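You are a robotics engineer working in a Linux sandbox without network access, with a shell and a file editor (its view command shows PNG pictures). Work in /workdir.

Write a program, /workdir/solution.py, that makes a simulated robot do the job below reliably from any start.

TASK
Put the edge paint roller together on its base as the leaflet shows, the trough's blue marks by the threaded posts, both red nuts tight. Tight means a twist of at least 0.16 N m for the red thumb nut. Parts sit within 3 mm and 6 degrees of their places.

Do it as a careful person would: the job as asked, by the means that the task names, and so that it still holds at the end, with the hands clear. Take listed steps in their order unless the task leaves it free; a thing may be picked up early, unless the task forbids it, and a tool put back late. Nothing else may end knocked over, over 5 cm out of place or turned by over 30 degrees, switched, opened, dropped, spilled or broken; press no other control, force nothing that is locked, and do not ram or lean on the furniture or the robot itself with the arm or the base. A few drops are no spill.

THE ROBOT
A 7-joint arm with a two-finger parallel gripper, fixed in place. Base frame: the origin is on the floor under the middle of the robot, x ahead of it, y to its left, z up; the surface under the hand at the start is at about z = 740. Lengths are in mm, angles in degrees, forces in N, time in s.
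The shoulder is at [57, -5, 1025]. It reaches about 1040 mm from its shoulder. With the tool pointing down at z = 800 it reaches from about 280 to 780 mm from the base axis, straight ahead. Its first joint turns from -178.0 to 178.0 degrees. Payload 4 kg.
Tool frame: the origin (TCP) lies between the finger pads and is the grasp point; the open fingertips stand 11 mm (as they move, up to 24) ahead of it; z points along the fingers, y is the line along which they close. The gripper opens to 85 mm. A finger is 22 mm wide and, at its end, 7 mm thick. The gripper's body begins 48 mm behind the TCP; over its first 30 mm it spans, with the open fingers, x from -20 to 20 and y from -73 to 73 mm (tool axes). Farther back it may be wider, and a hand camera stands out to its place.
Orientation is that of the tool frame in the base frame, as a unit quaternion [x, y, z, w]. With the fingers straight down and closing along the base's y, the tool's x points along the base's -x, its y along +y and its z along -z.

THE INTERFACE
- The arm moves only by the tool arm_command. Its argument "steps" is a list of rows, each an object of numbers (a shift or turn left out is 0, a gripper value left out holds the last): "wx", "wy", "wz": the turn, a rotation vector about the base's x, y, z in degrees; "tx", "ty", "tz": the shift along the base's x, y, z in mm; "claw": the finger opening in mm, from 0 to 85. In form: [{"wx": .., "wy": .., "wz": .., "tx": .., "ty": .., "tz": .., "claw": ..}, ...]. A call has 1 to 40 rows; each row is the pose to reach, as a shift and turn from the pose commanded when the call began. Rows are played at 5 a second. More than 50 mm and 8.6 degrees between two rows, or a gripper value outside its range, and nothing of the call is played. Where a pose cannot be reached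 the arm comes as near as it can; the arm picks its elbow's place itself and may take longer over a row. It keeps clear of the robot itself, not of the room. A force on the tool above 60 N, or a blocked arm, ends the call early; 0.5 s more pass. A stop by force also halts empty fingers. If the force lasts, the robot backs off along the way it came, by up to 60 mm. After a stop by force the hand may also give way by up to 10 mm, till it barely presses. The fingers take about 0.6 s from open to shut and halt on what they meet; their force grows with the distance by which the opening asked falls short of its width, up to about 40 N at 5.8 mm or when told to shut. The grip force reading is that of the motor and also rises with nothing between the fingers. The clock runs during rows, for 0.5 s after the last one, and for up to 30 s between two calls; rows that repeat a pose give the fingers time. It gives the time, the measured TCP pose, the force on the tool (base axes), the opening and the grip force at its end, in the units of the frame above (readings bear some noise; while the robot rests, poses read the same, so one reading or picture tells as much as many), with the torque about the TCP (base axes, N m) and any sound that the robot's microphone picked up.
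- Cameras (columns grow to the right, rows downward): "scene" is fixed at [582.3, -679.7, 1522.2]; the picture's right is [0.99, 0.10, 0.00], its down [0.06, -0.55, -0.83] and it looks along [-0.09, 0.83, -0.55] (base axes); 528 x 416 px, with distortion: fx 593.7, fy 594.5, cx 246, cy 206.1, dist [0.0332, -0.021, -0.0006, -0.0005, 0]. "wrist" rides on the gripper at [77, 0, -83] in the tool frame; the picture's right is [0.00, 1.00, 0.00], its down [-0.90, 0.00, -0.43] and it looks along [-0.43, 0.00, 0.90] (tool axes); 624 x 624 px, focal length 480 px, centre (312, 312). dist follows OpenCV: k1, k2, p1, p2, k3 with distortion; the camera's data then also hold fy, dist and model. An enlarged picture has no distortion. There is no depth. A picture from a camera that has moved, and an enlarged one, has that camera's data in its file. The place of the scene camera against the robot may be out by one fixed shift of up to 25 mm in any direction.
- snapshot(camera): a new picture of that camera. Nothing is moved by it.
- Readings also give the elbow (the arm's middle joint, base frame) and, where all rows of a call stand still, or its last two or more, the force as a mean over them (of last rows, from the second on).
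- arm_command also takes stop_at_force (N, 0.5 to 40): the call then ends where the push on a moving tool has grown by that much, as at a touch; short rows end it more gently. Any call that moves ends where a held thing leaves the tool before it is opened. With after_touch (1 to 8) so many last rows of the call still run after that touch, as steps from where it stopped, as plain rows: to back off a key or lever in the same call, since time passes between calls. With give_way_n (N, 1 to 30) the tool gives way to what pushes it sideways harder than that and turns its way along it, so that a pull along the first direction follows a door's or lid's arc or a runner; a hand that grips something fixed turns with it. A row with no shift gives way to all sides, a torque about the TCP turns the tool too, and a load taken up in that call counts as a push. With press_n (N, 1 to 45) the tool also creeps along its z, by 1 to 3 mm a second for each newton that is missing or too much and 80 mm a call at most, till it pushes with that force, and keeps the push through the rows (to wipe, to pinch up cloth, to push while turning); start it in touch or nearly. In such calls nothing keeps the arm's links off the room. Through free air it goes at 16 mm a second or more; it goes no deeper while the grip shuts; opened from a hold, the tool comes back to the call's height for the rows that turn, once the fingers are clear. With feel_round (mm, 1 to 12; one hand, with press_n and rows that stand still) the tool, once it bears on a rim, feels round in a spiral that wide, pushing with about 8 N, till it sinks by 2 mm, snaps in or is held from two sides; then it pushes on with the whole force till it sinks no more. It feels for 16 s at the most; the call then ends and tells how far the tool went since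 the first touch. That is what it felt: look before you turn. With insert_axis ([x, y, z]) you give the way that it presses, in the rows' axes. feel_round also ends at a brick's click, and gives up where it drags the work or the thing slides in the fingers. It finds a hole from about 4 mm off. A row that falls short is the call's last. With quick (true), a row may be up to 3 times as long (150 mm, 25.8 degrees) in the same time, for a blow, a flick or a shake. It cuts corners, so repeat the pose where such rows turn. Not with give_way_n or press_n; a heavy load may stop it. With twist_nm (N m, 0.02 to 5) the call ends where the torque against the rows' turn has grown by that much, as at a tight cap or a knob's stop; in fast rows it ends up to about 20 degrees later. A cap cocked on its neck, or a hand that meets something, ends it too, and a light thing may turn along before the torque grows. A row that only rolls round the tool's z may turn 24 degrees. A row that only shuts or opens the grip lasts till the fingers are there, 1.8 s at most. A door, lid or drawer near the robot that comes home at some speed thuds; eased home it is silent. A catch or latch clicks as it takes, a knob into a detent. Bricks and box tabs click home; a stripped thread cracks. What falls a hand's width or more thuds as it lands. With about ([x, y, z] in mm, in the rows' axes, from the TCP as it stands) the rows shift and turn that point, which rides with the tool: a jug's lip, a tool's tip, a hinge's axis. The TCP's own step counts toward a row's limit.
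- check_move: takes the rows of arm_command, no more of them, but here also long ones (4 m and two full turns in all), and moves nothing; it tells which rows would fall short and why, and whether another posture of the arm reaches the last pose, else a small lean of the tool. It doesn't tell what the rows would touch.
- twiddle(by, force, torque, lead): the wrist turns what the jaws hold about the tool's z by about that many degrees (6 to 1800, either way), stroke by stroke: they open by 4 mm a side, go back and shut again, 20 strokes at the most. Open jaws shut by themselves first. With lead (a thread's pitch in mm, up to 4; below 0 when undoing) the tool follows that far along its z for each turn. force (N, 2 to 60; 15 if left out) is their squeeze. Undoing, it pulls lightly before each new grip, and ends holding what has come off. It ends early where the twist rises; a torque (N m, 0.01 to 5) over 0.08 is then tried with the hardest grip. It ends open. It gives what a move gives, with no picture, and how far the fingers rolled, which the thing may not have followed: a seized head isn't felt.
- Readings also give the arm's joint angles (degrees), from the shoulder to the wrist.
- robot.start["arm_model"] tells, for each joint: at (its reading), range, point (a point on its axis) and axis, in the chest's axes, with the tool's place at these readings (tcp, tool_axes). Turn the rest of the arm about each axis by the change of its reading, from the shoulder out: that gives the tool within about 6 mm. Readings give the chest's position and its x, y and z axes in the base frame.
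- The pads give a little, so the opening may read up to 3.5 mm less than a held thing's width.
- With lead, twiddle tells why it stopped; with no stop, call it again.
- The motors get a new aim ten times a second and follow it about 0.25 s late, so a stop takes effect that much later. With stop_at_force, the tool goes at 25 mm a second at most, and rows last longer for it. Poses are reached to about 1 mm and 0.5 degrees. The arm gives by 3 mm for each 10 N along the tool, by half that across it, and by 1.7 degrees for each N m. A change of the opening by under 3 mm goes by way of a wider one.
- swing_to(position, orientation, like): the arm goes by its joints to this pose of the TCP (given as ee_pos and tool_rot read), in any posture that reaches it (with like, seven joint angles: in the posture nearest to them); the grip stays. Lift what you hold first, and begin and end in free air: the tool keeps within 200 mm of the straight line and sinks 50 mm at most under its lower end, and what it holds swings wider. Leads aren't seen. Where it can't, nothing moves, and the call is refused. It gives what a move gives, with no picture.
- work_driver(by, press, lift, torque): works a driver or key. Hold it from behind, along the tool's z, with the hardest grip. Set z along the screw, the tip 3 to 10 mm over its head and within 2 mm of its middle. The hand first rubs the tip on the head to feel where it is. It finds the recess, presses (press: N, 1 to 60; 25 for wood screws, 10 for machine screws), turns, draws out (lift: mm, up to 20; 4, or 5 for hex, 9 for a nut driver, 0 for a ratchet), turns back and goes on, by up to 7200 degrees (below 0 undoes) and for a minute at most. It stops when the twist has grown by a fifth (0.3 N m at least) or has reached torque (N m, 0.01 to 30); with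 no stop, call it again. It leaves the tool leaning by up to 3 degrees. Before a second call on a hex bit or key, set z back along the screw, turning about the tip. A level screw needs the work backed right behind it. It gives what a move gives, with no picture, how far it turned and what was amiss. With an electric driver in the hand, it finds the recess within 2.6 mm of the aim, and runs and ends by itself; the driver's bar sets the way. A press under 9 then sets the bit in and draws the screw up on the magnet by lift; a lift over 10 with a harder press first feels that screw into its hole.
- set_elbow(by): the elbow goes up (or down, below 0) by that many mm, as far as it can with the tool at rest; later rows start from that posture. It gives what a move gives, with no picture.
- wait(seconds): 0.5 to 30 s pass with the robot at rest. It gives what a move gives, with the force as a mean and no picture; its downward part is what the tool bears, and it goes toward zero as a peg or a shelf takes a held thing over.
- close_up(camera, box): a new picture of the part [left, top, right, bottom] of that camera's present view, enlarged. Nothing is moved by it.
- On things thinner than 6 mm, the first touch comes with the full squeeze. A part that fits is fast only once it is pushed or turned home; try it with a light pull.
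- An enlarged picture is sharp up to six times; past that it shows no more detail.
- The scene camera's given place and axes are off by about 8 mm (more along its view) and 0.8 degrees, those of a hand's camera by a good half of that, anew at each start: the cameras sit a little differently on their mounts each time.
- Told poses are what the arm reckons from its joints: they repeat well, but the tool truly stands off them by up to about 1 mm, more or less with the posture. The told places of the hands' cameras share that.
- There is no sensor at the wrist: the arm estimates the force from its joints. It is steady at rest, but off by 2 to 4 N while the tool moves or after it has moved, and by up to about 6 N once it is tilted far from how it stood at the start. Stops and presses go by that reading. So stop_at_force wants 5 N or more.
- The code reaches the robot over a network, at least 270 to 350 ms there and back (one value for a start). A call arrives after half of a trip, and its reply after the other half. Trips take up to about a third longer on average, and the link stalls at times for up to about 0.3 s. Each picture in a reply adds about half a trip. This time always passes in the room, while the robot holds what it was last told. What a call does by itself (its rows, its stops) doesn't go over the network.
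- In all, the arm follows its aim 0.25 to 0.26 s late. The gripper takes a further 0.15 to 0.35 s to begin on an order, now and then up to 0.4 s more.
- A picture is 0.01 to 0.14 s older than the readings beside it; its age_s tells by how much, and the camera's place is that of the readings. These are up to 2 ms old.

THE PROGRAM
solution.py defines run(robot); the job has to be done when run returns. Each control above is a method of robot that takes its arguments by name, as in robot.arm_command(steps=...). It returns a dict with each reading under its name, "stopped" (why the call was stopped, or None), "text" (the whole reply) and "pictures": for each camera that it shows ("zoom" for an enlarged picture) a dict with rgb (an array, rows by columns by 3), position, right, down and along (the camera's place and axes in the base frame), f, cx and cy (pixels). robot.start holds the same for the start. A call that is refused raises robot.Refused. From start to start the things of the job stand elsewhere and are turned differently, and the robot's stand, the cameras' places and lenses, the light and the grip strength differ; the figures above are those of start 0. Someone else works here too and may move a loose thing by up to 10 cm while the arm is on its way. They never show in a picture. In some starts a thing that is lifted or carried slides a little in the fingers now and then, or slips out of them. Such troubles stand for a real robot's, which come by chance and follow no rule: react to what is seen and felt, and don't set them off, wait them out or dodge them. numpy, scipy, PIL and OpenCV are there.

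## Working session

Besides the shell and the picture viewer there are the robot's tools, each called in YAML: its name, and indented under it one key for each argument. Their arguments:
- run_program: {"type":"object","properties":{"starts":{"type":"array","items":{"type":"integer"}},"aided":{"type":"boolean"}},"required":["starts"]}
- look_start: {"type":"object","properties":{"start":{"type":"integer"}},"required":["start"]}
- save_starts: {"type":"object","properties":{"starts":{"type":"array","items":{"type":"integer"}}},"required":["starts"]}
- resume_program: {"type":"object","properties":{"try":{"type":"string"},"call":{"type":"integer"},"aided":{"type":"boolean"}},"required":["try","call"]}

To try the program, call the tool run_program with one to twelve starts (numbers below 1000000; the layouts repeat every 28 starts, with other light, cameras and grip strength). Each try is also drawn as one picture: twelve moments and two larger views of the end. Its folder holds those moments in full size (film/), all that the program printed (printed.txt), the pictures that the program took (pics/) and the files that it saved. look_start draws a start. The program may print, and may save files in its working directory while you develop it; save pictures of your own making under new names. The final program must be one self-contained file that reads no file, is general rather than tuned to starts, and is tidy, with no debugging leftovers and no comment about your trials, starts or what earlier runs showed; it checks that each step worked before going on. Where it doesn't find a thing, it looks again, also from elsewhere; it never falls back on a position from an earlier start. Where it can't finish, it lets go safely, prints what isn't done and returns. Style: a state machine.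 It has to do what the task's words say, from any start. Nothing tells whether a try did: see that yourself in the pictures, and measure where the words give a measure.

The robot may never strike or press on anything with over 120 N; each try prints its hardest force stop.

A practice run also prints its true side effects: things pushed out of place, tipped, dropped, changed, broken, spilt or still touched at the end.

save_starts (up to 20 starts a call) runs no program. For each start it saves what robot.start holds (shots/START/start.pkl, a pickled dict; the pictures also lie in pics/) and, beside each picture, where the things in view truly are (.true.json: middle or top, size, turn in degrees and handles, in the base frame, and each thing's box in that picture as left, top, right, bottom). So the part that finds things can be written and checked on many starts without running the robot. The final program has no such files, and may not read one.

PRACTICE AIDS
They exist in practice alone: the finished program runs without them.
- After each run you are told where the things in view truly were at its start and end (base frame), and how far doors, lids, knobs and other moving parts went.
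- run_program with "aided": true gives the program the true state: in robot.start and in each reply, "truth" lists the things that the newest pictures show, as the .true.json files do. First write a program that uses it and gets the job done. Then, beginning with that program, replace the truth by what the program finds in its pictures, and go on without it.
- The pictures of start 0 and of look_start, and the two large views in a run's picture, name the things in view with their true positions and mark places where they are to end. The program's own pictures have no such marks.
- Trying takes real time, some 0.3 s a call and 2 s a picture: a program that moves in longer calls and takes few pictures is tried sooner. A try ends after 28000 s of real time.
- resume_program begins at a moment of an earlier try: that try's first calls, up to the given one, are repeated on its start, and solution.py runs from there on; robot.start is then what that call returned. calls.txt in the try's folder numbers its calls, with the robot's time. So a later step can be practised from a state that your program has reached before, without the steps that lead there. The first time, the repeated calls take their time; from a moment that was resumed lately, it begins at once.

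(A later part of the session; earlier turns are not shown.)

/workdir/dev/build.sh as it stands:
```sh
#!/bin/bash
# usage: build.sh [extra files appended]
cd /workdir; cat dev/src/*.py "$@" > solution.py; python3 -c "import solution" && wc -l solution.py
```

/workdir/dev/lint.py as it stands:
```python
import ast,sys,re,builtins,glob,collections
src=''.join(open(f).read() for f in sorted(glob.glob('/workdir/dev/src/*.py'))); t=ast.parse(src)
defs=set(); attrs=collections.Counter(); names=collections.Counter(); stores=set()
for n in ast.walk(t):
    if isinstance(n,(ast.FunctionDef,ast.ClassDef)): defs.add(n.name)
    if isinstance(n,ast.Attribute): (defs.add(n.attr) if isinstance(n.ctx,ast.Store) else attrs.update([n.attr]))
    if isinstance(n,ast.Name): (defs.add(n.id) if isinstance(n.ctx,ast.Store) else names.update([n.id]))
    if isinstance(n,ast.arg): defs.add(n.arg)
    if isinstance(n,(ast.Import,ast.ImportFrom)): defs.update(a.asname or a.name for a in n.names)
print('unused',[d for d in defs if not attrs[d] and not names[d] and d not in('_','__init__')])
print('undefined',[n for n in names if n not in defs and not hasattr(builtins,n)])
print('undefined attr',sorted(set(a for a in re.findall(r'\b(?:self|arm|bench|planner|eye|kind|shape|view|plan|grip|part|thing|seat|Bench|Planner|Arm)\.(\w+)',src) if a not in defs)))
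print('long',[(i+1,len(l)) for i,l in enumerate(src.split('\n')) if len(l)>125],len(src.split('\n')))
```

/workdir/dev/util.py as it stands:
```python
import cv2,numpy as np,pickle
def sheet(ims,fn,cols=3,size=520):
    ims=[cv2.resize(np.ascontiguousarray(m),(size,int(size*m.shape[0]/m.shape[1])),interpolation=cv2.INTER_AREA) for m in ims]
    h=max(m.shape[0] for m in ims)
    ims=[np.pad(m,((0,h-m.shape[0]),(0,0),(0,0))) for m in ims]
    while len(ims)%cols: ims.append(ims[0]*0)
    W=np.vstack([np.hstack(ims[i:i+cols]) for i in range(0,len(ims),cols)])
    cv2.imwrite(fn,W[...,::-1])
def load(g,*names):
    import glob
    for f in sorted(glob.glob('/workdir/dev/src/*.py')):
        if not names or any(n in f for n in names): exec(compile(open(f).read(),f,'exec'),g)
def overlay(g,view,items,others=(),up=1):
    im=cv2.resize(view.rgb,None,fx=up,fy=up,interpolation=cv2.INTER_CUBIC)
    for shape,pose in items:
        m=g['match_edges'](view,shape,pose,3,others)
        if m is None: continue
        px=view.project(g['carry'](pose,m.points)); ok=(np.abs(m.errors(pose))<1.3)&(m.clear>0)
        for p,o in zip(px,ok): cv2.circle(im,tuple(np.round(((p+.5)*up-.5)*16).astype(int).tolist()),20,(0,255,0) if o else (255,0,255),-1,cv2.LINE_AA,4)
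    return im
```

```bash
cd /workdir && dev/build.sh && python3 dev/lint.py | head; cp solution.py dev/clean_039.py; sed -n 1,430p solution.py
```

```text
2096 solution.py
unused []
undefined ['refusal', 'trouble']
undefined attr []
long [] 2097
"""Puts the edge paint roller together on its base.

Lengths are in mm, angles in degrees, forces in N. A pose is a 4 x 4 matrix.
"""
import collections
import contextlib
import functools
import itertools
from dataclasses import dataclass, field

import cv2
import numpy as np
from scipy.optimize import least_squares
from scipy.spatial import ConvexHull, KDTree
from scipy.spatial.transform import Rotation

# ---------------------------------------------------------------- geometry

X, Y, Z = np.eye(3)


def unit(v):
    v = np.asarray(v, float)
    return v / (np.linalg.norm(v, axis=-1, keepdims=True) + 1e-12)


def turn(rotvec):
    """The pose that turns about the origin by a rotation vector."""
    pose = np.eye(4)
    pose[:3, :3] = cv2.Rodrigues(np.radians(np.asarray(rotvec, float)))[0]
    return pose


def shift(x=0.0, y=0.0, z=0.0):
    pose = np.eye(4)
    pose[:3, 3] = x, y, z
    return pose


def frame(x_axis, y_axis, z_axis, origin=(0, 0, 0)):
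    pose = np.eye(4)
    pose[:3] = np.column_stack([x_axis, y_axis, z_axis, origin])
    return pose


def inverse(pose):
    rot = pose[:3, :3]
    return frame(*rot, -rot.T @ pose[:3, 3])


def carry(pose, points):
    return np.asarray(points, float) @ pose[:3, :3].T + pose[:3, 3]


def nudged(pose, step, pivot=(0, 0, 0)):
    """The pose shifted by step[:3] and turned by step[3:] about its own point pivot."""
    centre = carry(pose, pivot)
    return shift(*(centre + step[:3])) @ turn(step[3:]) @ shift(*-centre) @ pose


def offset(start, end, pivot=(0, 0, 0)):
    """The step with which nudged takes start to end."""
    spin = Rotation.from_matrix(end[:3, :3] @ start[:3, :3].T).as_rotvec(degrees=True)
    return np.r_[carry(end, pivot) - carry(start, pivot), spin]


def apart(start, end, pivot=(0, 0, 0)):
    """Distance and angle between two poses."""
    step = offset(start, end, pivot)
    return np.linalg.norm(step[:3]), np.linalg.norm(step[3:])


def tilt(pose):
    """The angle between a pose's z axis and the vertical."""
    return np.degrees(np.arccos(np.clip(pose[2, 2], -1, 1)))


def heading(v):
    return np.degrees(np.arctan2(v[1], v[0]))


def wrap(angle):
    return (angle + 180) % 360 - 180


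# ------------------------------------------------------------------ shapes

UPRIGHT = np.eye(4)
ALONG_X = frame(Y, Z, X)
ALONG_Y = frame(Z, X, Y)


class Shape:
    """A rigid thing: convex solids, upright bores, and sampled edges that a camera can see.

    An edge sample holds the centre of its rounding, its tangent, the normals
    of the two faces that meet there and the radius of the rounding.
    """

    def __init__(self, spacing, fewest=1, crease_weight=0.0):
        self.spacing, self.fewest, self.crease_weight = spacing, fewest, crease_weight
        self.samples = np.zeros((0, 13))
        self.solids = []
        self.corners = []
        self.bores = set()

    def _edge(self, at, points, tangent, first, second, radius):
        points, tangent, first, second = np.broadcast_arrays(points, tangent, first, second)
        bend = 1 + np.sum(first * second, axis=1, keepdims=True)
        core = carry(at, points - radius * (first + second) / bend)
        axes = [v @ at[:3, :3].T for v in (tangent, first, second)]
        rows = np.column_stack([core, *axes, np.full(len(core), radius)])
        self.samples = np.vstack([self.samples, rows])

    def line(self, a, b, first, second, radius=0.0, at=UPRIGHT, trim=0.0):
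        a, b = np.array(a, float), np.array(b, float)
        length, tangent = np.linalg.norm(b - a) - 2 * trim, unit(b - a)
        count = max(self.fewest, int(length / self.spacing + 0.37))
        steps = trim + length * (np.arange(count) + 0.5) / count
        self._edge(at, a + steps[:, None] * tangent, tangent, first, second, radius)

    def ring(self, size, z, face, radius=0.0, at=UPRIGHT, hole=False):
        count = max(14, int(2 * np.pi * size / self.spacing))
        angle = 2 * np.pi * (np.arange(count) + 0.5) / count
        out = np.column_stack([np.cos(angle), np.sin(angle), np.zeros(count)])
        if hole:
            self.bores.add((*at[:2, 3], size))
        self._edge(at, size * out + z * Z, np.cross(Z, out), face * Z, -out if hole else out, radius)

    def solid(self, outline, low, high, at=UPRIGHT):
        """A convex prism without edges; the outline runs anticlockwise."""
        points = np.column_stack([outline, np.zeros(len(outline))])
        sides = np.cross(unit(np.roll(points, -1, axis=0) - points), Z)
        normals = np.vstack([sides, Z, -Z]) @ at[:3, :3].T
        levels = np.r_[np.sum(sides * points, axis=1), high, -low] + normals @ at[:3, 3]
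        self.solids.append((normals, levels))
        self.corners.append(carry(at, np.vstack([points + low * Z, points + high * Z])))
        return points, sides

    def prism(self, outline, low, high, radius=0.0, at=UPRIGHT, uprights=True):
        points, sides = self.solid(outline, low, high, at)
        for i, (a, b) in enumerate(zip(points, np.roll(points, -1, axis=0))):
            self.line(a + high * Z, b + high * Z, sides[i], Z, radius, at, radius)
            self.line(a + low * Z, b + low * Z, sides[i], -Z, radius, at, radius)
            if uprights:
                self.line(a + low * Z, a + high * Z, sides[i - 1], sides[i], radius, at, radius)

    def box(self, xs, ys, zs, radius=0.0, at=UPRIGHT, edges=True):
        (x0, x1), (y0, y1) = sorted(xs), sorted(ys)
        outline = [(x0, y0), (x1, y0), (x1, y1), (x0, y1)]
        if edges:
            self.prism(outline, *zs, radius, at)
        else:
            self.solid(outline, *zs, at)

    def flanks(self, size, low, high, at=UPRIGHT, trim=0.0):
        """The two outlines of a cylinder, wherever it is seen from."""
        for a, b in ((low, high), (high, low)):
            self.line(a * Z, b * Z, 0 * Z, 0 * Z, size, at, trim)

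    def cylinder(self, size, low, high, radius=0.0, at=UPRIGHT, ends=(-1, 1), smooth=True):
        self.solid(polygon(size, 12), low, high, at)
        if smooth:
            self.flanks(size, low, high, at, radius)
        for face in ends:
            self.ring(size, high if face > 0 else low, face, radius, at)

    def depth(self, points):
        """How far points lie outside the shape (below 0: inside)."""
        depth = np.min([np.max(points @ n.T - d, axis=-1) for n, d in self.solids], axis=0)
        for x, y, size in self.bores:
            depth = np.maximum(depth, size - np.hypot(points[..., 0] - x, points[..., 1] - y))
        return depth

    def finish(self):
        """Drops the samples that are buried, or lie on a flat seam between solids."""
        core, tangent, first, second, radius = np.split(self.samples, [3, 6, 9, 12], axis=1)
        bend = 1 + np.sum(first * second, axis=1, keepdims=True)
        sharp = core + radius * (first + second) / bend
        angle = 2 * np.pi * (np.arange(24) + 0.5)[:, None, None] / 24
        around = sharp + 0.1 * (np.cos(angle) * first + np.sin(angle) * np.cross(tangent, first))
        filled = np.sum(self.depth(around) < 0, axis=0)
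        keep = ~first.any(axis=1) | ((filled != 12) & (filled != 24))
        self.samples = self.samples[keep]
        self.hull = np.vstack(self.corners)
        probes = np.vstack([self.hull, sharp[keep][::2], [corners.mean(axis=0) for corners in self.corners]])
        self.probes = probes[self.depth(probes) < 0.9]
        self.centre = (self.hull.min(axis=0) + self.hull.max(axis=0)) / 2
        self.radius = np.linalg.norm(self.hull - self.centre, axis=1).max()
        cloud = self.centre + np.ptp(self.hull, axis=0) * (np.arange(3000)[:, None] * (0.81917, 0.67104, 0.5497) % 1 - 0.5)
        self.inside = cloud[self.depth(cloud) < -1][:40]
        self.mass_centre = cloud[self.depth(cloud) < 0].mean(axis=0)
        return self

    def hides(self, points, eye, margin):
        """Which points the shape, grown by margin, hides from the eye."""
        hidden = np.zeros(len(points), bool)
        for normals, levels in self.solids:
            near = points @ normals.T - levels - margin
            slope = normals @ eye - levels - margin - near
            cross = -near / np.where(np.abs(slope) < 1e-9, 1e-9, slope)
            enter = np.where(slope <= -1e-9, cross, 0).max(axis=1)
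            leave = np.where(slope > -1e-9, cross, 1).min(axis=1)
            hidden |= np.maximum(enter, 0) < np.minimum(leave, 1)
        return hidden

    def visible(self, eye):
        """Indices, places and weights of the edge samples that show from the eye."""
        core, tangent, first, second, radius = np.split(self.samples, [3, 6, 9, 12], axis=1)
        sight = unit(eye - core)
        facing = np.array([np.sum(first * sight, axis=1), np.sum(second * sight, axis=1)])
        crease = facing.min(axis=0) > 0
        side = unit(np.cross(tangent, sight))
        side[np.sum(side * (first + second), axis=1) < 0] *= -1
        side[crease] = unit(first + second)[crease]
        points, rounding = core + radius * side, radius * first.any(axis=1, keepdims=True)
        seen = facing.max(axis=0) >= 0
        seen[seen] = ~self.hides((points + 0.45 * rounding * unit(first + second))[seen], eye, -0.1)
        weight = np.where(crease, np.maximum(0.6 / (1 + 4 * rounding[:, 0] ** 2), self.crease_weight), 1.0)
        return np.flatnonzero(seen), points[seen], weight[seen]


def polygon(size, count):
    angle = 2 * np.pi * np.arange(count) / count
    return size * np.column_stack([np.cos(angle), np.sin(angle)])


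def circle(size, count):
    return np.column_stack([polygon(size, count), np.zeros(count)])


def lattice(reach, pitch, first=X, second=Y):
    """Steps within a circle in the plane of two axes."""
    count = int(reach / pitch)
    a, b = np.mgrid[-count:count + 1, -count:count + 1].reshape(2, -1, 1) * pitch
    steps = a * first + b * second
    return steps[np.linalg.norm(steps, axis=1) <= reach + 1e-6]


def span(half):
    return -half, half


# ----------------------------------------------------------------- the kit

HALF_TURN = turn(180 * Z)
BOTH_SIDES = (UPRIGHT, HALF_TURN)

# On the base: x runs across the trough, y toward the threaded posts, z up from the table.
DECK = 14.0
POST_X, THREADED_Y, PLAIN_Y = 42.0, 37.0, -11.0
THREADED_TOP, PLAIN_TOP = 81.0, 72.0
THREAD_START, THREAD_PITCH = 6.5, 1.0
AXLE_Y = (THREADED_Y + PLAIN_Y) / 2


def base_shape():
    shape = Shape(3.0)
    shape.box(span(74.9), span(65.9), (0, DECK), 1.7)
    for side in BOTH_SIDES:
        shape.prism([(DECK, 26.5), (18, 26.5), (20, 28.5), (20, 32), (DECK, 32)], -47, 47, at=side @ ALONG_Y)
        shape.prism([(53.5, DECK), (60, DECK), (60, 20), (55.5, 20), (53.5, 18)], -20, 20, at=side @ ALONG_X)
    for x in span(POST_X):
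        for y, top in ((THREADED_Y, THREADED_TOP), (PLAIN_Y, PLAIN_TOP)):
            shape.cylinder(3, DECK, top - 1.5, at=shift(x, y), ends=())
            shape.ring(2, top, 1, at=shift(x, y))
    return shape.finish()


def board_shape():
    shape = Shape(4.0)
    shape.box(span(66), span(115), (0, 6), 0.5)
    for side in BOTH_SIDES:
        shape.box(span(62), (16, 24), (6, 14), 0.3, at=shift(y=-80) @ side)
        shape.box((3.2, 9.8), span(18), (6, 20), 0.3, at=side)
        shape.box(span(10), (17, 23), (6, 12), at=shift(y=85) @ side, edges=False)
    return shape.finish()


def trough_shape():
    shape = Shape(2.5)
    shape.box(span(24), span(51), (0, 3), edges=False)
    for side in BOTH_SIDES:
        shape.box((23, 26), span(51), (0, 30), at=side, edges=False)
        shape.box(span(24), (50, 53), (0, 30), at=side, edges=False)
        for x, y, z, out, face in ((26, 53, 30, 1, Z), (26, 53, 0, 1, -Z), (23, 50, 30, -1, Z)):
            shape.line((x, -48, z), (x, 48, z), out * X, face, 1.4, side)
            shape.line((-21, y, z), (21, y, z), out * Y, face, 1.4, side)
    for sign in (1, -1):
        for ys, top in (((34.5, 37.5), 30), ((43.5, 46.5), 30), ((-15, -12), 29.2)):
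            shape.box((19 * sign, 23 * sign), ys, (3, top))
    return shape.finish()


def cheek_shape():
    shape = Shape(2.0)
    shape.box(span(6.92), span(8.5), (0, 30))
    for side in BOTH_SIDES:
        shape.box(span(6.92), (8.5, 33.9), (0, 45.9), at=side)
        for z, face in ((45.9, 1), (0, -1)):
            shape.ring(3.8, z, face, at=side @ shift(y=24), hole=True)
    return shape.finish()


def bearing_shape():
    shape = Shape(1.2)
    shape.box(span(10.5), span(4.5), (0, 4.9))
    for side in BOTH_SIDES:
        shape.prism([(4.5, 0), (7.95, 0), (7.95, 15.45), (6, 15.45), (4.5, 13.9)], -10.5, 10.5, at=side @ ALONG_X)
        for sign in (1, -1):
            shape.box((7.6 * sign, 10.5 * sign), (7.95, 12), (0, 15.4), 0.4, at=side)
    return shape.finish()


def wiper_shape(edge_on=False):
    """Seen edge on, as in the fingers, only its short edges tell where it is: they then count for more."""
    shape = Shape(4.0, fewest=12, crease_weight=0.8) if edge_on else Shape(2.0)
    shape.box(span(22.5), span(2.5), (0, 42), 1)
    return shape.finish()


def roller_shape():
    shape = Shape(2.0)
    axle = shift(z=22) @ ALONG_X
    shape.cylinder(22, -15, 15, at=axle, smooth=False)
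    for side in BOTH_SIDES:
        shape.cylinder(4, 15, 26.5, at=side @ axle, ends=())
        shape.cylinder(7, 26.5, 30.5, at=side @ axle)
        shape.cylinder(4, 30.5, 57, 0.8, at=side @ axle, ends=(1,))
    return shape.finish()


def keeper_shape():
    shape = Shape(2.0)
    shape.box(span(7.94), span(33.95), (0, 7.9))
    for side in BOTH_SIDES:
        for z, face in ((7.9, 1), (0, -1)):
            shape.ring(3.8, z, face, at=side @ shift(y=24), hole=True)
    return shape.finish()


def nut_shape():
    shape = Shape(1.5)
    shape.prism(polygon(13.03, 12), 3, 15, uprights=False)
    shape.cylinder(7, 0, 3, ends=(-1,))
    for z, face in ((15, 1), (0, -1)):
        shape.ring(3.3, z, face, hole=True)
    return shape.finish()


def lid_shape():
    shape = Shape(2.0)
    shape.box(span(22), span(16.2), (0, 6))
    shape.box(span(26), span(20), (6, 9), 0.9)
    shape.cylinder(6.95, 9, 24, 1.1, ends=(1,))
    shape.ring(6.95, 9.2, -1)
    return shape.finish()


# ---------------------------------------------------------------- the hand

OPEN = 85.0
PAD_THICKNESS, PAD_LENGTH = 6.7, 37.5
CAMERA_REACH = 115.0


def fingertip(opening):
    """How far the fingertips stand ahead of the TCP; they swing on links."""
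    return np.sqrt(57.15 ** 2 - (opening / 2 - 5.6) ** 2) - 32.45


def pad_outline(tip):
    return [(tip - PAD_LENGTH, -11), (tip - 5, -11), (tip - 1.5, -9.5), (tip, -6),
            (tip, 6), (tip - 1.5, 9.5), (tip - 5, 11), (tip - PAD_LENGTH, 11)]


def pads_shape(opening):
    """The edges of the finger pads, by which the hand camera finds its own place."""
    shape = Shape(1.0)
    inner, tip = opening / 2, fingertip(opening)
    outer, heel = inner + PAD_THICKNESS, tip - PAD_LENGTH
    for side in BOTH_SIDES:
        shape.solid(pad_outline(tip), inner, outer, at=side @ ALONG_Y)
        shape.line((-6, inner, tip), (6, inner, tip), -Y, Z, at=side)
        for x in span(11):
            out = np.sign(x) * X
            shape.line((x, inner, tip), (x, outer, tip), out, Z, 5, side)
            shape.line((x, inner + 2, heel), (x, outer, heel), out, -Z, at=side)
            shape.line((x, inner, heel), (x, inner, tip - 5), out, -Y, at=side)
            shape.line((x, outer, heel), (x, outer, tip - 5), out, Y, at=side)
    return shape.finish()


@functools.lru_cache(maxsize=None)
def fingers_shape(opening):
    shape = Shape(5.0)
    inner, tip = opening / 2, fingertip(opening)
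    for side in BOTH_SIDES:
        shape.prism(pad_outline(tip), inner, inner + PAD_THICKNESS, at=side @ ALONG_Y)
        shape.prism([(inner + 5, tip - 46), (inner + 31, tip - 46), (inner + 13.5, tip - 9), (inner + 5, tip - 6)],
                    -10, 10, at=side @ ALONG_X)
        shape.prism([(6, -100), (73, -100), (73, -60), (inner + 32, tip - 45), (inner + 3, tip - 42)],
                    -19.5, 19.5, at=side @ ALONG_X)
    shape.box(span(20), span(30), (-100, -60))
    return shape.finish()


def wrist_shape():
    """The gripper's body, the wrist and the cameras on them."""
    shape = Shape(10.0)
    shape.prism(polygon(50, 8), -330, -75)
    shape.box((35, CAMERA_REACH), span(28), (-128, -62))
    shape.box((0, 92), span(50), (-180, -130))
    shape.box((-68, -30), span(22), (-140, -80))
    return shape.finish()


WRIST = wrist_shape()


def tool_pose(position, yaw, pitch=0.0):
    """Fingers down, with the camera on the side opposite to the heading yaw."""
    return shift(*position) @ turn(yaw * Z) @ turn((180 + pitch) * Y)


# ------------------------------------------- the parts, their grips and seats

@dataclass(eq=False, repr=False)
class Grip:
    """A tool pose in a part's frame. Unless the grip is square, the part may turn as the fingers close."""
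```

```bash
cd /workdir && sed -n 1040,1440p solution.py
```

```text
# ----------------------------------------------------------------- the arm

class Trouble(Exception):
    """A step did not work out. Its gravity is the number of setbacks that it counts as."""

    def __init__(self, message, gravity=1):
        super().__init__(message)
        self.gravity = gravity


class Arm:
    """Moves the tool and keeps track of what it was told and what it reads."""

    ROW_KEYS = ("tx", "ty", "tz", "wx", "wy", "wz")
    ROLL_LIMIT = 173.0
    MIN_SPARE = 4.0

    def __init__(self, robot):
        self.robot = robot
        start = robot.start
        points = np.array(start["arm_model"]["point"])
        self.chest = frame(*start["chest axes"], start["chest position"])
        self.shoulder = carry(self.chest, np.r_[points[0, :2], points[1, 2]])
        self.upper_arm = np.linalg.norm(points[3] - points[1])
        self.forearm = np.linalg.norm(points[5] - points[3])
        self.hand_length = np.linalg.norm(start["arm_model"]["tcp"] - points[5])
        self.aim, self.readings = np.eye(4), 0
        self.read(start, aim_lost=True)

    def call(self, control, **arguments):
        try:
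            return getattr(self.robot, control)(**arguments)
        except self.robot.Refused as refusal:
            raise Trouble(f"{control} was refused ({refusal})") from None

    def read(self, reply, aim_lost=False):
        """Takes in a reply. The commanded pose is known only as a mean of the readings."""
        self.reply = reply
        self.pose = shift(*reply["ee_pos"])
        self.pose[:3, :3] = Rotation.from_quat(reply["tool_rot"]).as_matrix()
        self.opening = reply["gripper_width"]
        self.force = np.array(reply["contact_force"], float)
        self.joints = np.array(reply["joint angles"], float)
        self.stopped = reply["stopped"]
        distance, angle = apart(self.aim, self.pose)
        if not (aim_lost or self.stopped) and (distance > (6 if self.readings > 1 else 15) or angle > 5):
            self.stopped = "the pose was not reached"
        if aim_lost or self.stopped:
            self.aim, self.readings = self.pose, 0
        elif np.linalg.norm(self.force) < 6:
            self.readings += 1
            self.aim = nudged(self.aim, offset(self.aim, self.pose) / min(self.readings, 6))

    def posture(self, pose):
        """Spare reach, wrist bend and wrist roll at a pose, with the elbow up.

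        A roll past the wrist's limit is made up for by the elbow, which has to stay bent for that.
        """
        toward = pose[:3, 3] - self.hand_length * pose[:3, 2] - self.shoulder
        length = np.linalg.norm(toward)
        along = toward / length
        cosine = (length ** 2 + self.forearm ** 2 - self.upper_arm ** 2) / (2 * length * self.forearm)
        drop = np.arccos(np.clip(cosine, -1, 1))
        forearm = np.cos(drop) * along - np.sin(drop) * unit(Z - along[2] * along)
        roll = wrap(90 + heading(np.cross(forearm, pose[:3, 2]) @ pose[:3, :3]))
        bend = np.degrees(np.arccos(np.clip(forearm @ pose[:3, 2], -1, 1)))
        reach = (self.upper_arm + self.forearm) * np.cos(1.5 * np.radians(max(0.0, abs(roll) - self.ROLL_LIMIT)))
        return reach - length, bend, roll

    def outward(self, point):
        """The level vector from the shoulder to a point."""
        return (point - self.shoulder) * (1, 1, 0)

    def reaches(self, pose):
        """Whether the arm reaches a pose, and its wrist can bend enough to come down to it."""
        spare, bend, _ = self.posture(pose)
        return self.MIN_SPARE <= spare < 440 and 18 < bend < 113 and self.posture(shift(z=130) @ pose)[1] < 115

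    def eased(self, pose, spare, axis=None):
        """The pose, leaned toward the shoulder as little as it takes to leave some reach to spare."""
        natural = unit(np.cross(pose[:3, 3] - self.shoulder, Z))
        axis = natural if axis is None else axis * np.sign(axis @ natural)
        for angle in np.arange(0, 50, 0.5):
            leaned = nudged(pose, np.r_[0, 0, 0, angle * axis])
            if self.posture(leaned)[0] >= spare:
                break
        return leaned

    @staticmethod
    def straightened(pose):
        """The pose with the fingers nearer to straight down, if they lean far."""
        lean = 180 - tilt(pose)
        return nudged(pose, np.r_[0, 0, 0, (lean - 15) * (lean > 27) * unit(np.cross(Z, pose[:3, 2]))])

    def contorted(self):
        """Whether the wrist has flipped or the elbow is far from up."""
        return self.joints[5] < 8 or max(abs(self.joints[[2, 4]])) > 110

    def play(self, path, claw=None, **options):
        """Passes through the poses of a path, one a row. False if the arm was stopped."""
        path = [self.aim] + [self.eased(pose, 0.0) for pose in path]
        poses = [pose for start, end in zip(path, path[1:]) for pose in self.line(start, end, 48)]
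        while poses:
            count = 1
            while count < min(40, len(poses)) and apart(self.aim, poses[count])[1] < 170:
                count += 1
            rows = [dict(zip(self.ROW_KEYS, map(float, offset(self.aim, p)))) for p in poses[:count]]
            if claw is not None:
                rows[0]["claw"] = float(np.clip(claw, 0, OPEN))
            reply = self.call("arm_command", steps=rows, **options)
            self.aim, poses = poses[count - 1], poses[count:]
            self.read(reply, aim_lost="press_n" in options or "give_way_n" in options)
            if self.stopped:
                return False
        return True

    @staticmethod
    def line(start, end, pace):
        """Poses from start to end, at most pace mm apart."""
        step = offset(start, end)
        count = int(max(np.linalg.norm(step[:3]) / pace, np.linalg.norm(step[3:]) / 8.3)) + 1
        return [nudged(start, step * (k + 1) / count) for k in range(count)]

    @staticmethod
    def ramp(count):
        """Shares of a way, row by row, with a gentle start and end."""
        speed = np.minimum(1, 5 * np.minimum(np.arange(count) + 0.5, count - np.arange(count) - 0.5) / count)
        return np.cumsum(speed) / speed.sum()

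    def move(self, pose, pace=25.0, claw=None, **options):
        return self.play(self.line(self.aim, pose, pace), claw, **options)

    def set_claw(self, opening):
        self.play([self.aim], opening)

    def relax(self):
        """Takes the strain off the tool after it has pressed on something."""
        for _ in range(4):
            if np.linalg.norm(self.force) > 4:
                self.play([shift(*0.45 * self.force) @ self.aim])
                self.aim, self.readings = self.pose, 0

    def travel(self, goal, level, claw=None):
        """Rises to the level, turns the wrist the way it can, goes over and comes down.

        Where the camera swings outward on the way, the hand draws in by as much.
        """
        over_start, over_goal = (shift(z=max(0.0, level - p[2, 3])) @ p for p in (self.aim, goal))
        first, last = self.straightened(over_start), self.straightened(over_goal)
        roll = self.joints[6] + wrap(self.posture(first)[2] - self.joints[6])
        slew = wrap(heading(self.outward(last[:3, 3])) - heading(self.outward(first[:3, 3])))
        needed = self.posture(last)[2] - roll + slew
        *_, sine, cosine = Rotation.from_matrix(last[:3, :3] @ first[:3, :3].T).as_quat()
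        spin = needed + wrap(2 * heading((cosine, sine)) - needed)
        step = offset(first, nudged(last, np.r_[0, 0, 0, -spin * Z]))
        moving, spinning = (int(1.3 * rows) + 2 for rows in (
            np.linalg.norm(step[:3]) / 36, (abs(spin) + np.linalg.norm(step[3:])) / 8.2))
        count = max(moving, spinning)
        path = self.line(self.aim, over_start, 20) + [first]
        for way, share in zip(np.r_[np.zeros(count - moving), self.ramp(moving)], self.ramp(count)):
            pose = nudged(nudged(first, step * np.repeat((way, share), 3)), np.r_[0, 0, 0, spin * share * Z])
            away = self.outward(pose[:3, 3])
            swing = self.overhang(pose) - (1 - share) * self.overhang(first) - share * self.overhang(last)
            path.append(shift(*-unit(away) * max(0.0, min(swing, np.linalg.norm(away) + swing - 640))) @ pose)
        if not self.play(path + [over_goal] + self.line(over_goal, goal, 15) + [goal], claw):
            raise Trouble(f"the arm was stopped on its way ({self.stopped})")

    def overhang(self, pose):
        """How far the hand camera stands out beyond the TCP, away from the shoulder."""
        return CAMERA_REACH * max(0.0, pose[:3, 0] @ unit(self.outward(pose[:3, 3])))

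    def unwind(self, goal):
        """Goes to a pose in free air by the joints, into the posture with the elbow up."""
        _, bend, roll = self.posture(goal)
        like = [heading(goal[:3, 3] - self.shoulder), 30, 0, 80, 0, bend, np.clip(roll, -170, 170)]
        reply = self.call("swing_to", position=goal[:3, 3].tolist(), like=[float(q) for q in like],
                          orientation=Rotation.from_matrix(goal[:3, :3]).as_quat().tolist())
        self.aim = goal
        self.read(reply)


class Eye:
    """The hand camera. Its true place on the hand differs from the told one by a correction."""

    def __init__(self, robot, arm):
        self.robot, self.arm = robot, arm
        self.lens = robot.start["pictures"]["wrist"]
        self.told = inverse(arm.pose) @ camera_pose(self.lens)
        self.mount = self.told.copy()
        self.count = 1
        self.white = None

    def pose_for(self, point, yaw, pitch, distance, above=8.0):
        """The tool pose that shows a point at a distance, so many degrees above the picture's middle."""
        tool = tool_pose((0, 0, 0), yaw, pitch)
        return shift(*(point - carry(tool @ self.mount @ turn(above * X), distance * Z))) @ tool

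    def look(self, points=None):
        """Takes a picture, enlarged to the points if there are any."""
        if points is None:
            picture = self.robot.snapshot(camera="wrist")["pictures"]["wrist"]
        else:
            whole = Camera(self.lens, self.arm.pose @ self.mount)
            pixels = np.clip(whole.project(points), 0, whole.size)
            half = min(max(np.ptp(pixels, axis=0).max() / 2 + 24, 100), whole.size.min() / 2)
            middle = np.clip((pixels.min(axis=0) + pixels.max(axis=0)) / 2, half, whole.size - half)
            box = [int(v) for v in (*(middle - half), *(middle + half))]
            picture = self.robot.close_up(camera="wrist", box=box)["pictures"]["zoom"]
        told = camera_pose(picture)
        self.count += 1
        self.told = nudged(self.told, offset(self.told, inverse(self.arm.pose) @ told) / self.count)
        tool = told @ inverse(self.told)
        return View(picture, tool @ self.mount, [(fingers_shape(round(self.arm.opening)), tool, 0.5)], tool, self.white)

    def find_pads(self, view):
        """Corrects the mount by where the open fingers show."""
        pads = pads_shape(self.arm.opening)
        own = View(view.picture, self.mount)
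        sideways, ahead = np.arange(-15, 15.1, 0.75), np.arange(-32, 32.1, 1.0)
        steps = np.array(list(itertools.product(sideways, sideways, ahead))) @ self.mount[:3, :3].T
        scores = slide(own, pads, UPRIGHT, steps, 0.7)
        fits = [refine([own], pads, shift(*steps[k]), (3, 3, 3, 0.01, 0.01, 0.01)) for k in np.argsort(-scores)[:5]]
        pose, share = max(fits, key=lambda fit: fit[1])
        if share < 0.4:
            raise Trouble("the fingers were not recognised in the hand camera")
        self.mount = inverse(pose) @ self.mount

    def calibrate(self, wide, views, shape, pose):
        """Fits the mount, and the pose of an upright thing, to wide views of the fingers and views of the thing."""
        pads = pads_shape(self.arm.opening)
        own = [View(v.picture, self.mount) for v in wide]
        mount, tools = self.mount, [camera_pose(v.picture) @ inverse(self.told) for v in views]
        spread = np.r_[[5] * 3, [0.7] * 3, [10] * 4, [0.3] * 3 * len(views)]

        def apply(values):
            self.mount = nudged(mount, values[:6])
            for view in own:
                view.camera = self.mount
            for view, tool, error in zip(views, tools, values[10:].reshape(-1, 3)):
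                view.camera = shift(*error) @ tool @ self.mount
            return nudged(pose, np.r_[values[6:9], values[9] * Z])

        def errors(values, seen, held):
            placed = apply(values)
            found = [np.sqrt(m.weight * m.clear) * m.errors(p) for ms, p in ((seen, placed), (held, UPRIGHT)) for m in ms]
            return np.concatenate(found + [0.5 * values / spread] * 8)

        values = np.zeros(len(spread))
        apply(values)
        guesses = [track(v, shape, pose, 8, (3, 3, 3, 0.5, 0.5, 1))[0] for v in views]
        for reach in (4, 4, 3, 3):
            seen = [m for m in (match_edges(v, shape, g, reach) for v, g in zip(views, guesses)) if m]
            held = [m for m in (match_edges(v, pads, UPRIGHT, reach) for v in own) if m]
            values = least_squares(errors, values, loss="cauchy", x_scale=spread, args=(seen, held), max_nfev=25).x
            guesses = [apply(values)] * len(views)
        share = np.median([support(v, shape, guesses[0]) for v in views])
        if share < 0.5:
            raise Trouble("the views of the base do not agree")
        return guesses[0]


# ------------------------------------------------------------ choosing grips

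@dataclass
class Plan:
    """How a part is taken, and the pose in which it is to be left."""
    grip: Grip = None
    opening: float = OPEN
    goal: np.ndarray = None
    cost: float = np.inf


class Planner:
    """Weighs the grips on a part by room for the hand and by the arm's posture."""

    RELEASE = 6.0
    AWKWARD = 30.0

    def __init__(self, arm, bench):
        self.arm, self.bench = arm, bench
        self.failures = []  # tool poses at which taking a part went wrong

    def taking_pose(self, thing, grip):
        """The tool pose for a grip. At the end of its reach the hand leans a little sideways."""
        tool = thing.pose @ grip.pose
        if self.arm.posture(tool)[0] >= self.arm.MIN_SPARE + 2:
            return tool
        lean = offset(tool, self.arm.eased(tool, self.arm.MIN_SPARE + 2, tool[:3, 0]))
        return nudged(tool, lean, (fingertip(grip.width) - 5) * Z)

    def taking_cost(self, thing, grip):
        tool = self.taking_pose(thing, grip)
        skew = apart(tool, thing.pose @ grip.pose)[1]
        failed = sum(max(apart(tool, failure)) < 20 for failure in self.failures)
        return grip.cost + 1.5 * skew + 4 * failed ** 2 + self.posture_cost(tool) if skew <= 10 and failed < 3 else np.inf

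    def posture_cost(self, tool):
        if tool[2, 2] > -0.45 or not self.arm.reaches(tool):
            return np.inf
        spare, _, roll = self.arm.posture(tool)
        lean = 180 - tilt(tool)
        backward = max(0.0, -tool[:3, 2] @ unit(self.arm.outward(tool[:3, 3])))
        return (lean / 8 + (lean / 32) ** 3 + 12 * abs(tool[2, 1]) + max(0.0, 25 - spare) / 6
                + max(0.0, abs(roll) - 165) / 20 + self.arm.overhang(tool) / 25 + 12 * backward)

    def room_cost(self, tool, width, opening, things):
        """The cost of the hand standing at a pose, while its fingers go between an opening and a width."""
        fingers = fingers_shape(round(opening))
        floor = carry(tool, fingers_shape(round(width)).hull)[:, 2].min() - self.bench.table
        body = min(carry(tool, WRIST.hull)[:, 2].min() - self.bench.table, gap_between(WRIST, tool, things))
        if floor < 0.9 or body < 4:
            return np.inf
        gap = min(gap_between(fingers, tool, things), gap_between(fingers_shape(round(width)), tool, things))
        return np.inf if gap < 0.4 else 3 / gap + 25 / body + 15 * self.bench.ground.clutter(carry(tool, WRIST.probes))

    def others(self, thing):
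        return [t for t in self.bench.things if t is not thing]

    def placing_cost(self, thing, grip, goal):
        cost = 2 * self.posture_cost(goal @ grip.pose)
        return cost if cost == np.inf else cost + self.room_to_leave(thing, grip, goal)

    def room_to_leave(self, thing, grip, goal):
        return self.room_cost(goal @ grip.pose, grip.width, grip.width + self.RELEASE, self.others(thing))

    def from_above(self, pose, grips):
        """Those grips on a thing at a pose in which the hand points down and stays above the table."""
        return [grip for grip in grips if pose[2] @ grip.pose[:, 2] < -0.45
                and (grip.corners @ pose[2, :3]).min() + pose[2, 3] > self.bench.table + 0.9]

    def open_grips(self, thing):
        """All grips, however poor, for which the fingers have room where a thing lies."""
        return [grip for grip in self.from_above(thing.pose, thing.kind.all_grips + pinches(thing))
                if self.taking_cost(thing, grip) < np.inf
                and self.room_cost(self.taking_pose(thing, grip), grip.width, grip.width + 3, self.others(thing)) < np.inf]

    def best(self, thing, goals, grips):
        """The best plan to take a thing to one of the goal poses. It has no grip if there is no way."""
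        @functools.lru_cache(maxsize=None)
        def room_to_take(grip):
            tool, width = self.taking_pose(thing, grip), grip.width
            return min((penalty + self.room_cost(tool, width, width + spare, self.others(thing)), width + spare)
                       for spare, penalty in ((16, 0.0), (10, 0.5), (6, 2.0), (3, 6.0)))

        def rough_cost(grip, goal):
            tool = goal @ grip.pose
            return taking[grip] + 2 * self.posture_cost(tool) + abs(self.arm.posture(tool)[2] - rolls[grip]) / 150

        taking = {grip: self.taking_cost(thing, grip) for grip in self.from_above(thing.pose, grips)}
        rolls = {grip: self.arm.posture(thing.pose @ grip.pose)[2] for grip, cost in taking.items() if cost < np.inf}
        options = [(rough_cost(grip, goal), grip, goal) for goal in goals for grip in self.from_above(goal, rolls)]
        best = Plan()
        for cost, grip, goal in sorted(options, key=lambda option: option[0]):
            if cost + 1.5 >= best.cost:
                break
            room, opening = room_to_take(grip)
            if cost + room + 0.7 < best.cost:
                cost += room + self.room_to_leave(thing, grip, goal)
                if cost < best.cost:
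                    best = Plan(grip, opening, goal, cost)
        return best

    def way_out(self, thing, grip):
        """The first step with a gripped thing: straight up, or aside from what hangs over it."""
        def room(step):
            moves = [shift(*share * step) for share in (0.3, 0.6)] + [shift(*step + z * Z) for z in range(0, 64, 4)]
            return min(1.0, *(gap_between(shape, move @ thing.pose @ pose, self.others(thing)) for move in moves
                              for shape, pose in ((thing.kind.shape, UPRIGHT), (fingers, grip.pose))))

        fingers, straight = fingers_shape(round(grip.width)), 2 * Z
        if room(straight) > -1:
            return straight
        steps = [straight + step for size in (8, 18) for step in circle(size, 8)]
        return max([straight] + steps, key=lambda step: room(step) + (step is straight) - np.linalg.norm(step) / 40)

    def table_goals(self, kind, spot, stance, tip):
        """Poses on a spot of the table. A part on its side is laid so that the hand can right it by leaning sideways."""
        away = unit(self.arm.outward(spot))
        poses = [turn(yaw * Z) @ pose for pose in kind.tipped(stance, tip) for yaw in np.arange(0, kind.period(pose), 30)]
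        return [kind.resting(shift(*spot) @ pose, self.bench.table) @ same
                for pose in poses if abs(pose[:3, 2] @ away) < 0.3 for same in kind.symmetries]

    def best_aside(self, part):
        """A plan that leaves a part on a free spot, turned anew and as near to upright as can be."""
        grips = self.open_grips(part)
        for stance, spot in itertools.product(part.kind.stances, self.bench.free_spots(part)):
            plans = []
            for tip in (0, 15, 30, 45):
                goals = [goal for goal in self.table_goals(part.kind, spot, stance, tip)
                         if stance is part.kind.stances[0] or apart(part.pose, goal)[1] > 60]
                plans.append(self.best(part, goals, grips))
                plans[-1].cost += (tip / 10) ** 2
            if any(plan.grip for plan in plans):
                return min(plans, key=lambda plan: plan.cost)
        return Plan()


# ---------------------------------------------------------------- the bench
```

```bash
cd /workdir && sed -n 1730,2100p solution.py
```

```text
# ------------------------------------------------------------------ the job

class Job:
    """The state machine. Each state is a method that returns the next one.

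    locate -> choose -> approach -> grasp -> transport -> align (-> probe) -> insert
    (-> centre) -> release (-> tighten) -> verify -> choose ... -> inspect -> withdraw.
    A step that fails leads to recover; search, rearrange, put_down and lower deal
    with parts that are lost, have fallen over or sit badly in the fingers.
    """

    MAX_SETBACKS = 14
    TORQUES = (0.28,) * 6 + (0.22,) * 3

    def __init__(self, robot):
        self.arm = Arm(robot)
        self.eye = Eye(robot, self.arm)
        self.bench = Bench(robot, self.arm, self.eye)
        self.planner = Planner(self.arm, self.bench)
        self.seat = None    # the next seat to fill
        self.target = None  # where the part goes: to that seat, or ASIDE
        self.part = None
        self.plan = None
        self.held = None    # the part's pose in the tool frame
        self.width = 0.0    # the opening at which it was gripped
        self.retries = 0    # setbacks since the part was gripped
        self.setbacks = collections.Counter()

    def run(self):
        state = self.locate
        while state:
            try:
                state = state()
            except Trouble as trouble:
                print(f"{self.seat.name if self.seat else 'base'}: {trouble}")
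                state = None if state == self.withdraw else self.unless_worn_out(self.recover, trouble.gravity)
        undone = [seat.name for seat in SEATS if seat not in self.bench.fitted]
        print("Not done: " + ", ".join(undone) if undone else "All parts sit in their places and both nuts are tight.")

    # Helpers

    def unless_worn_out(self, state, setbacks=1):
        self.setbacks[self.seat] += setbacks
        return state if self.setbacks[self.seat] < self.MAX_SETBACKS else self.withdraw

    def holding(self):
        """Whether the fingers hold the part, and have not closed on nothing or on a thing beside it."""
        if self.held is None or self.arm.opening < 1.2:
            return False
        fingers, others = fingers_shape(round(self.arm.opening)), self.planner.others(self.part)
        return self.arm.opening > self.width - 3 or gap_between(fingers, self.arm.pose, others) > 2

    def check_hold(self):
        if not self.holding():
            raise Trouble("it slipped out of the fingers")

    def tool_for(self, height):
        """The tool pose that has the held part at a height over its goal."""
        return shift(z=height) @ self.plan.goal @ inverse(self.held)

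    def height(self):
        return offset(self.plan.goal, self.arm.pose @ self.held, self.part.kind.shape.centre)[2]

    def seat_goals(self, view=None):
        pose = self.bench.seat_pose(self.seat, view)
        return [pose @ same for same in self.seat.kind.symmetries]

    def rise(self, height, pace=10.0, **options):
        if not self.arm.move(shift(z=height) @ self.arm.aim, pace, **options):
            raise Trouble(f"the hand could not rise ({self.arm.stopped})")

    def rise_to(self, height):
        """Rises to a height over the table, or as far as the arm can."""
        self.arm.move(shift(z=max(2.0, self.bench.table + height - self.arm.aim[2, 3])) @ self.arm.aim, 10)

    @staticmethod
    def hover(tool):
        return shift(z=20) @ tool @ shift(z=-28)

    def reach_down(self, tool):
        """Brings the open fingers down to a pose, with their pads sliding along themselves."""
        above = shift(*25 * unit(Z - tool[2, 1] * tool[:3, 1])) @ tool
        self.arm.play(Arm.line(self.arm.aim, above, 5) + Arm.line(above, tool, 4), stop_at_force=9)
        if self.arm.stopped and apart(self.arm.pose, tool)[0] > 1.5:
            raise Trouble("the fingers met something on their way down")

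    def look_at_goal(self, *more):
        shape = self.part.kind.shape
        around = carry(self.plan.goal, shape.centre) + circle(50, 8)
        hosts = [self.bench.fitted[host].hull for host in self.target.hosts]
        return self.eye.look(np.vstack([carry(self.plan.goal, shape.hull), around, *hosts, *more]))

    def above_seat(self, part):
        return part.middle - carry(self.bench.seat_pose(self.seat), part.kind.shape.centre)

    def on_post(self, part):
        step = self.above_seat(part)
        return part.kind is NUT and np.linalg.norm(step[:2]) < 4 and abs(step[2]) < THREAD_START + 3

    # States

    def locate(self):
        """Finds the base, fits the hand camera on it, and looks for the parts."""
        self.bench.find_base()
        self.bench.calibrate()
        self.bench.review(self.bench.base.middle, Bench.ALL_ROUND, trusting=True)
        return self.choose

    def choose(self):
        """Picks the next seat, a part for it and a grip."""
        seat = next((seat for seat in SEATS if seat not in self.bench.fitted), None)
        if seat is None:
            return self.inspect
        self.seat = self.target = seat
        parts = self.bench.loose(seat.kind)
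        if not parts:
            return self.search
        for part in parts:
            if self.on_post(part):
                self.part = part
                return self.tighten
            if self.bench.in_seat(seat, part):
                self.bench.fitted[seat] = part
                return self.choose
        plans = [(part, self.planner.best(part, self.seat_goals(), part.kind.grips)) for part in parts]
        self.part, self.plan = min(plans, key=lambda pair: (not self.bench.on_base(pair[0]), pair[1].cost))
        return self.rearrange if self.plan.cost > Planner.AWKWARD or self.bench.in_the_way(seat) else self.approach

    def search(self):
        """Looks for a missing part, farther and farther round the base."""
        aside = 30 * circle(1, 5)[self.setbacks[self.seat] % 5]
        for pattern in (Bench.ALL_ROUND, Bench.FAR_ROUND):
            self.bench.review(self.bench.base.middle + aside, pattern)
            if self.bench.loose(self.seat.kind):
                return self.choose
        return self.unless_worn_out(self.search, 6)

    def rearrange(self):
        """No good grip leads to the seat: puts the part down nearer to upright, or clears another one away."""
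        for part in self.bench.in_the_way(self.seat) or [self.part] + self.bench.neighbours(self.part):
            plan = self.planner.best_aside(part)
            if plan.grip:
                self.part, self.plan, self.target = part, plan, ASIDE
                return self.unless_worn_out(self.approach)
        self.bench.forget(self.part)
        raise Trouble("it cannot be gripped where it lies", gravity=5)

    def approach(self):
        """Hovers over the part and makes sure of where it lies."""
        part = self.part
        tool = self.planner.taking_pose(part, self.plan.grip)
        self.planner.failures.append(tool)  # until the grip has worked
        self.arm.travel(self.hover(tool), self.bench.table + 135, self.plan.opening)
        view = self.eye.look(part.middle + 1.3 * (part.hull - part.middle))
        others = blockers(part, self.bench.things)
        pose, _ = track(view, part.kind.shape, part.pose, 5, ON_TABLE, others, swing=6)
        if likeness(view, part.kind, pose, others) < 0.55:
            raise Trouble("it is not where it was")
        part.pose = pose
        return self.grasp

    def grasp(self):
        grip = self.plan.grip
        self.reach_down(self.planner.taking_pose(self.part, grip))
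        self.arm.set_claw(0)
        if not (max(2.0, grip.width - 3.8 if grip.square else 0) < self.arm.opening < grip.width + 2):
            self.arm.set_claw(self.plan.opening)
            raise Trouble("the fingers did not close on it as planned")
        self.planner.failures.pop()
        self.held, self.width, self.retries = inverse(grip.pose), self.arm.opening, 0
        step = self.planner.way_out(self.part, grip)
        if step[:2].any() and not self.arm.move(shift(*step) @ self.arm.aim, 3, stop_at_force=9):
            raise Trouble("it does not come free")
        return self.transport

    def transport(self):
        """Lifts the part and takes it over its goal."""
        self.rise(20, 5, stop_at_force=12)
        self.check_hold()
        hang = self.arm.pose[2, 3] - carry(self.arm.pose @ self.held, self.part.kind.shape.hull)[:, 2].min()
        self.arm.travel(self.tool_for(self.target.entry + 14), self.bench.table + THREADED_TOP + 17 + max(hang, 25))
        return self.align

    def align(self):
        """Sees how the part sits in the fingers and where its seat is, and brings the one over the other."""
        part, shape = self.part, HELD_SHAPES.get(self.target.kind, self.part.kind.shape)
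        freedom, swing = (ON_AXLE, 0) if part.kind is ROLLER else (IN_HAND if self.plan.grip.square else PIVOTING, 20)
        for _ in range(5):
            self.check_hold()
            part.pose = self.arm.pose @ self.held
            view = self.look_at_goal(part.hull)
            others, pad_axes = blockers(part, self.bench.things), view.tool @ frame(X, Z, -Y)
            part.pose, share = track(view, shape, view.tool @ self.held, 12, freedom, others, pad_axes, swing)
            if share > 0.5:
                self.held = inverse(view.tool) @ part.pose
            if self.target is ASIDE:
                return self.lower
            if share <= 0.5:
                raise Trouble("it was not recognised in the fingers")
            self.bench.follow_base(view)
            self.plan.goal = min(self.seat_goals(view), key=lambda goal: apart(goal, part.pose)[1])
            if self.arm.posture(self.tool_for(0))[0] < -1:
                return self.put_down
            step = offset(part.pose, self.plan.goal, shape.centre)
            if np.linalg.norm(step[:2]) < 2.5 and np.linalg.norm(step[3:]) < 3:
                return self.probe if part.kind is WIPER else self.insert
            self.arm.move(self.tool_for(self.target.entry + 8), 4)
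        raise Trouble("it could not be lined up")

    def probe(self):
        """Taps the wiper on points round its slot till it enters. A lasting push would swing it in the fingers."""
        goal, entry = self.plan.goal, self.seat.entry
        for step in sorted(lattice(1.5, 0.65), key=lambda step: np.hypot(1.1 * step[0], step[1])):
            self.plan.goal = goal @ shift(*step)
            self.arm.move(self.tool_for(entry + 2.5), 2.5, stop_at_force=12)
            self.arm.move(self.tool_for(entry - 3.2), 1.5, stop_at_force=9)
            self.check_hold()
            if self.height() < entry - 1.4:
                return self.insert
        raise Trouble("it does not find its slot")

    def insert(self):
        """Lowers the part gently, and feels for the way in where it catches."""
        entry, path = self.seat.entry, [self.arm.aim]
        home = THREAD_START + 1.3 if self.seat.kind is NUT else 1.7
        for height, pace in ((entry + 3, 2.5), (entry - 4, 1.5), (min(3, entry - 4), 4), (-0.5, 1.5)):
            path += Arm.line(path[-1], self.tool_for(height), pace) if height < self.height() else []
        self.arm.play(path, stop_at_force=7)
        caught = np.inf
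        while self.holding() and home < self.height() < caught - 6:
            caught = self.height()
            self.arm.move(self.tool_for(-0.5), 1.5, stop_at_force=7)
            if self.holding() and self.height() > home:
                self.arm.play([self.arm.aim] * 2, press_n=10, feel_round=2.5, insert_axis=[0, 0, -1])
                self.arm.relax()
        self.check_hold()
        if self.height() > home:
            raise Trouble("it does not go in")
        return self.release if self.seat.kind in (NUT, WIPER) else self.centre

    def centre(self):
        """Brings the part to the middle of its play, so that the play of stacked parts does not add up."""
        kind, pose = self.part.kind, self.arm.pose @ self.held
        self.plan.goal = kind.nearest(self.bench.base.pose @ self.seat.pose, pose)
        step = offset(pose, self.plan.goal, kind.shape.centre)[:2]
        if np.linalg.norm(step) > 0.9:
            self.arm.move(shift(*step, 0.5) @ self.arm.aim, 1, stop_at_force=6)
        return self.release

    def put_down(self):
        """Picks a spot on the table for a part that cannot be fitted as it is held."""
        part, grip = self.part, Grip(inverse(self.held), self.arm.opening)
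        for stance, angle, spot in itertools.product(part.kind.stances, (0, 15, 30), self.bench.free_spots(part)):
            goals = self.planner.table_goals(part.kind, spot, stance, angle)
            costs = [self.planner.placing_cost(part, grip, shift(z=5) @ goal) for goal in goals]
            if np.isfinite(costs).any():
                self.plan.goal, self.target = goals[np.argmin(costs)], ASIDE
                return self.unless_worn_out(self.transport)
        raise Trouble("there is no room to put it down")

    def lower(self):
        """Sets the part on the table, as near to its goal as the hand has room for."""
        tool, planned = self.tool_for(0), self.plan.goal @ self.plan.grip.pose
        if carry(tool, WRIST.hull)[:, 2].min() < self.bench.table + 2:
            tool = self.part.kind.resting(planned @ self.held, self.bench.table) @ inverse(self.held)
        above, down = shift(z=5) @ tool, shift(z=-0.3) @ tool
        self.arm.play(Arm.line(self.arm.aim, above, 3) + Arm.line(above, down, 1), stop_at_force=5)
        self.plan.goal = self.arm.pose @ self.held
        return self.release

    def release(self):
        self.arm.set_claw(self.arm.opening + Planner.RELEASE)
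        height, self.held, self.part.pose = self.height(), None, self.plan.goal
        if self.target.kind is NUT:
            self.part.pose = shift(z=height) @ self.plan.goal
            return self.tighten
        self.arm.play(Arm.line(self.arm.aim, self.arm.aim @ shift(z=-28), 8) + [self.hover(self.arm.aim)])
        if self.target is ASIDE:
            self.bench.forget(self.part)
            return self.recover
        return self.verify

    def tighten(self):
        """Centres the hand on a nut and screws it down till the torque is reached with no more turning."""
        nut, post = self.part, self.bench.seat_pose(self.seat)
        self.plan = Plan(NUT.grips[0], NUT.grips[0].width + 10, post, 0.0)
        tool = tool_pose((*post[:2, 3], nut.pose[2, 3] + 4.5 + fingertip(self.plan.grip.width)),
                         heading(self.arm.aim[:3, 1]) - 90)
        if apart(self.arm.aim, tool)[0] > 20:
            self.arm.travel(shift(z=30) @ tool, self.bench.table + 135, self.plan.opening)
            self.reach_down(tool)
        else:
            self.arm.set_claw(self.plan.opening)
            self.arm.play(Arm.line(self.arm.aim, shift(z=2) @ tool, 3) + [tool])
        for torque in self.TORQUES:
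            reply = self.arm.call("twiddle", by=1800, lead=THREAD_PITCH, torque=torque, force=15)
            self.arm.read(reply, aim_lost=True)
            if "torque asked" in (self.arm.stopped or "") and reply["fingers rolled"] < 25:
                nut.pose = post
                self.rise(48)
                return self.verify
        raise Trouble("it does not get tight")

    def verify(self):
        """Looks whether the part sits in its seat."""
        view = self.look_at_goal()
        self.bench.follow_base(view)
        if not (self.bench.shows([view], self.part) and self.bench.in_seat(self.seat, self.part)):
            self.bench.forget(self.part)
            raise Trouble("it does not sit right")
        self.bench.fitted[self.seat] = self.part
        return self.choose

    def inspect(self):
        """Looks the assembly over from two sides. What is out of its seat counts as not done."""
        bench = self.bench
        views = bench.overlook(bench.base.middle, Bench.NEARBY[::2], bench.base.hull)
        bench.follow_base(views[0])
        for seat, thing in list(bench.fitted.items()):
            if not bench.covered(seat) and not (bench.shows(views, thing) and bench.in_seat(seat, thing)):
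                self.seat, self.part = seat, thing
                bench.forget(thing)
                raise Trouble("it is no longer in its seat")
        return self.withdraw if len(bench.fitted) == len(SEATS) else self.choose

    def recover(self):
        """Gets the hand clear and finds out how things stand."""
        if self.arm.contorted():
            self.rise_to(260)
            self.arm.unwind(self.bench.lookout_pose(self.arm.shoulder + 450 * unit(self.arm.outward(self.arm.pose[:3, 3]))))
        if self.holding():
            self.retries += 1
            if self.retries < 4:
                self.arm.move(shift(z=np.clip(self.target.entry - self.height(), 5, 70)) @ self.arm.aim, 5, stop_at_force=12)
                return self.transport if self.retries == 1 else self.put_down
            self.let_go()
        if self.held is not None:
            self.part.pose, self.held = self.arm.pose @ self.held, None
            self.bench.forget(self.part)
            self.arm.set_claw(self.arm.opening + Planner.RELEASE)
        self.rise_to(135)
        if self.seat is None:
            return self.locate
        self.arm.set_claw(OPEN)
        self.bench.review((self.part or self.bench.base).middle, Bench.NEARBY)
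        return self.inspect if self.bench.fitted else self.choose

    def let_go(self):
        """Lowers the held part till it rests on something, and opens the fingers."""
        self.arm.move(shift(z=self.bench.table - self.arm.aim[2, 3]) @ self.arm.aim, 3, stop_at_force=5)
        self.arm.set_claw(self.arm.opening + Planner.RELEASE)

    def withdraw(self):
        """Ends with the hand empty and clear of the work."""
        if self.holding():
            with contextlib.suppress(Trouble):
                self.put_down()
                self.transport()
            self.let_go()
        self.rise_to(220)
        return None


def run(robot):
    Job(robot).run()
```

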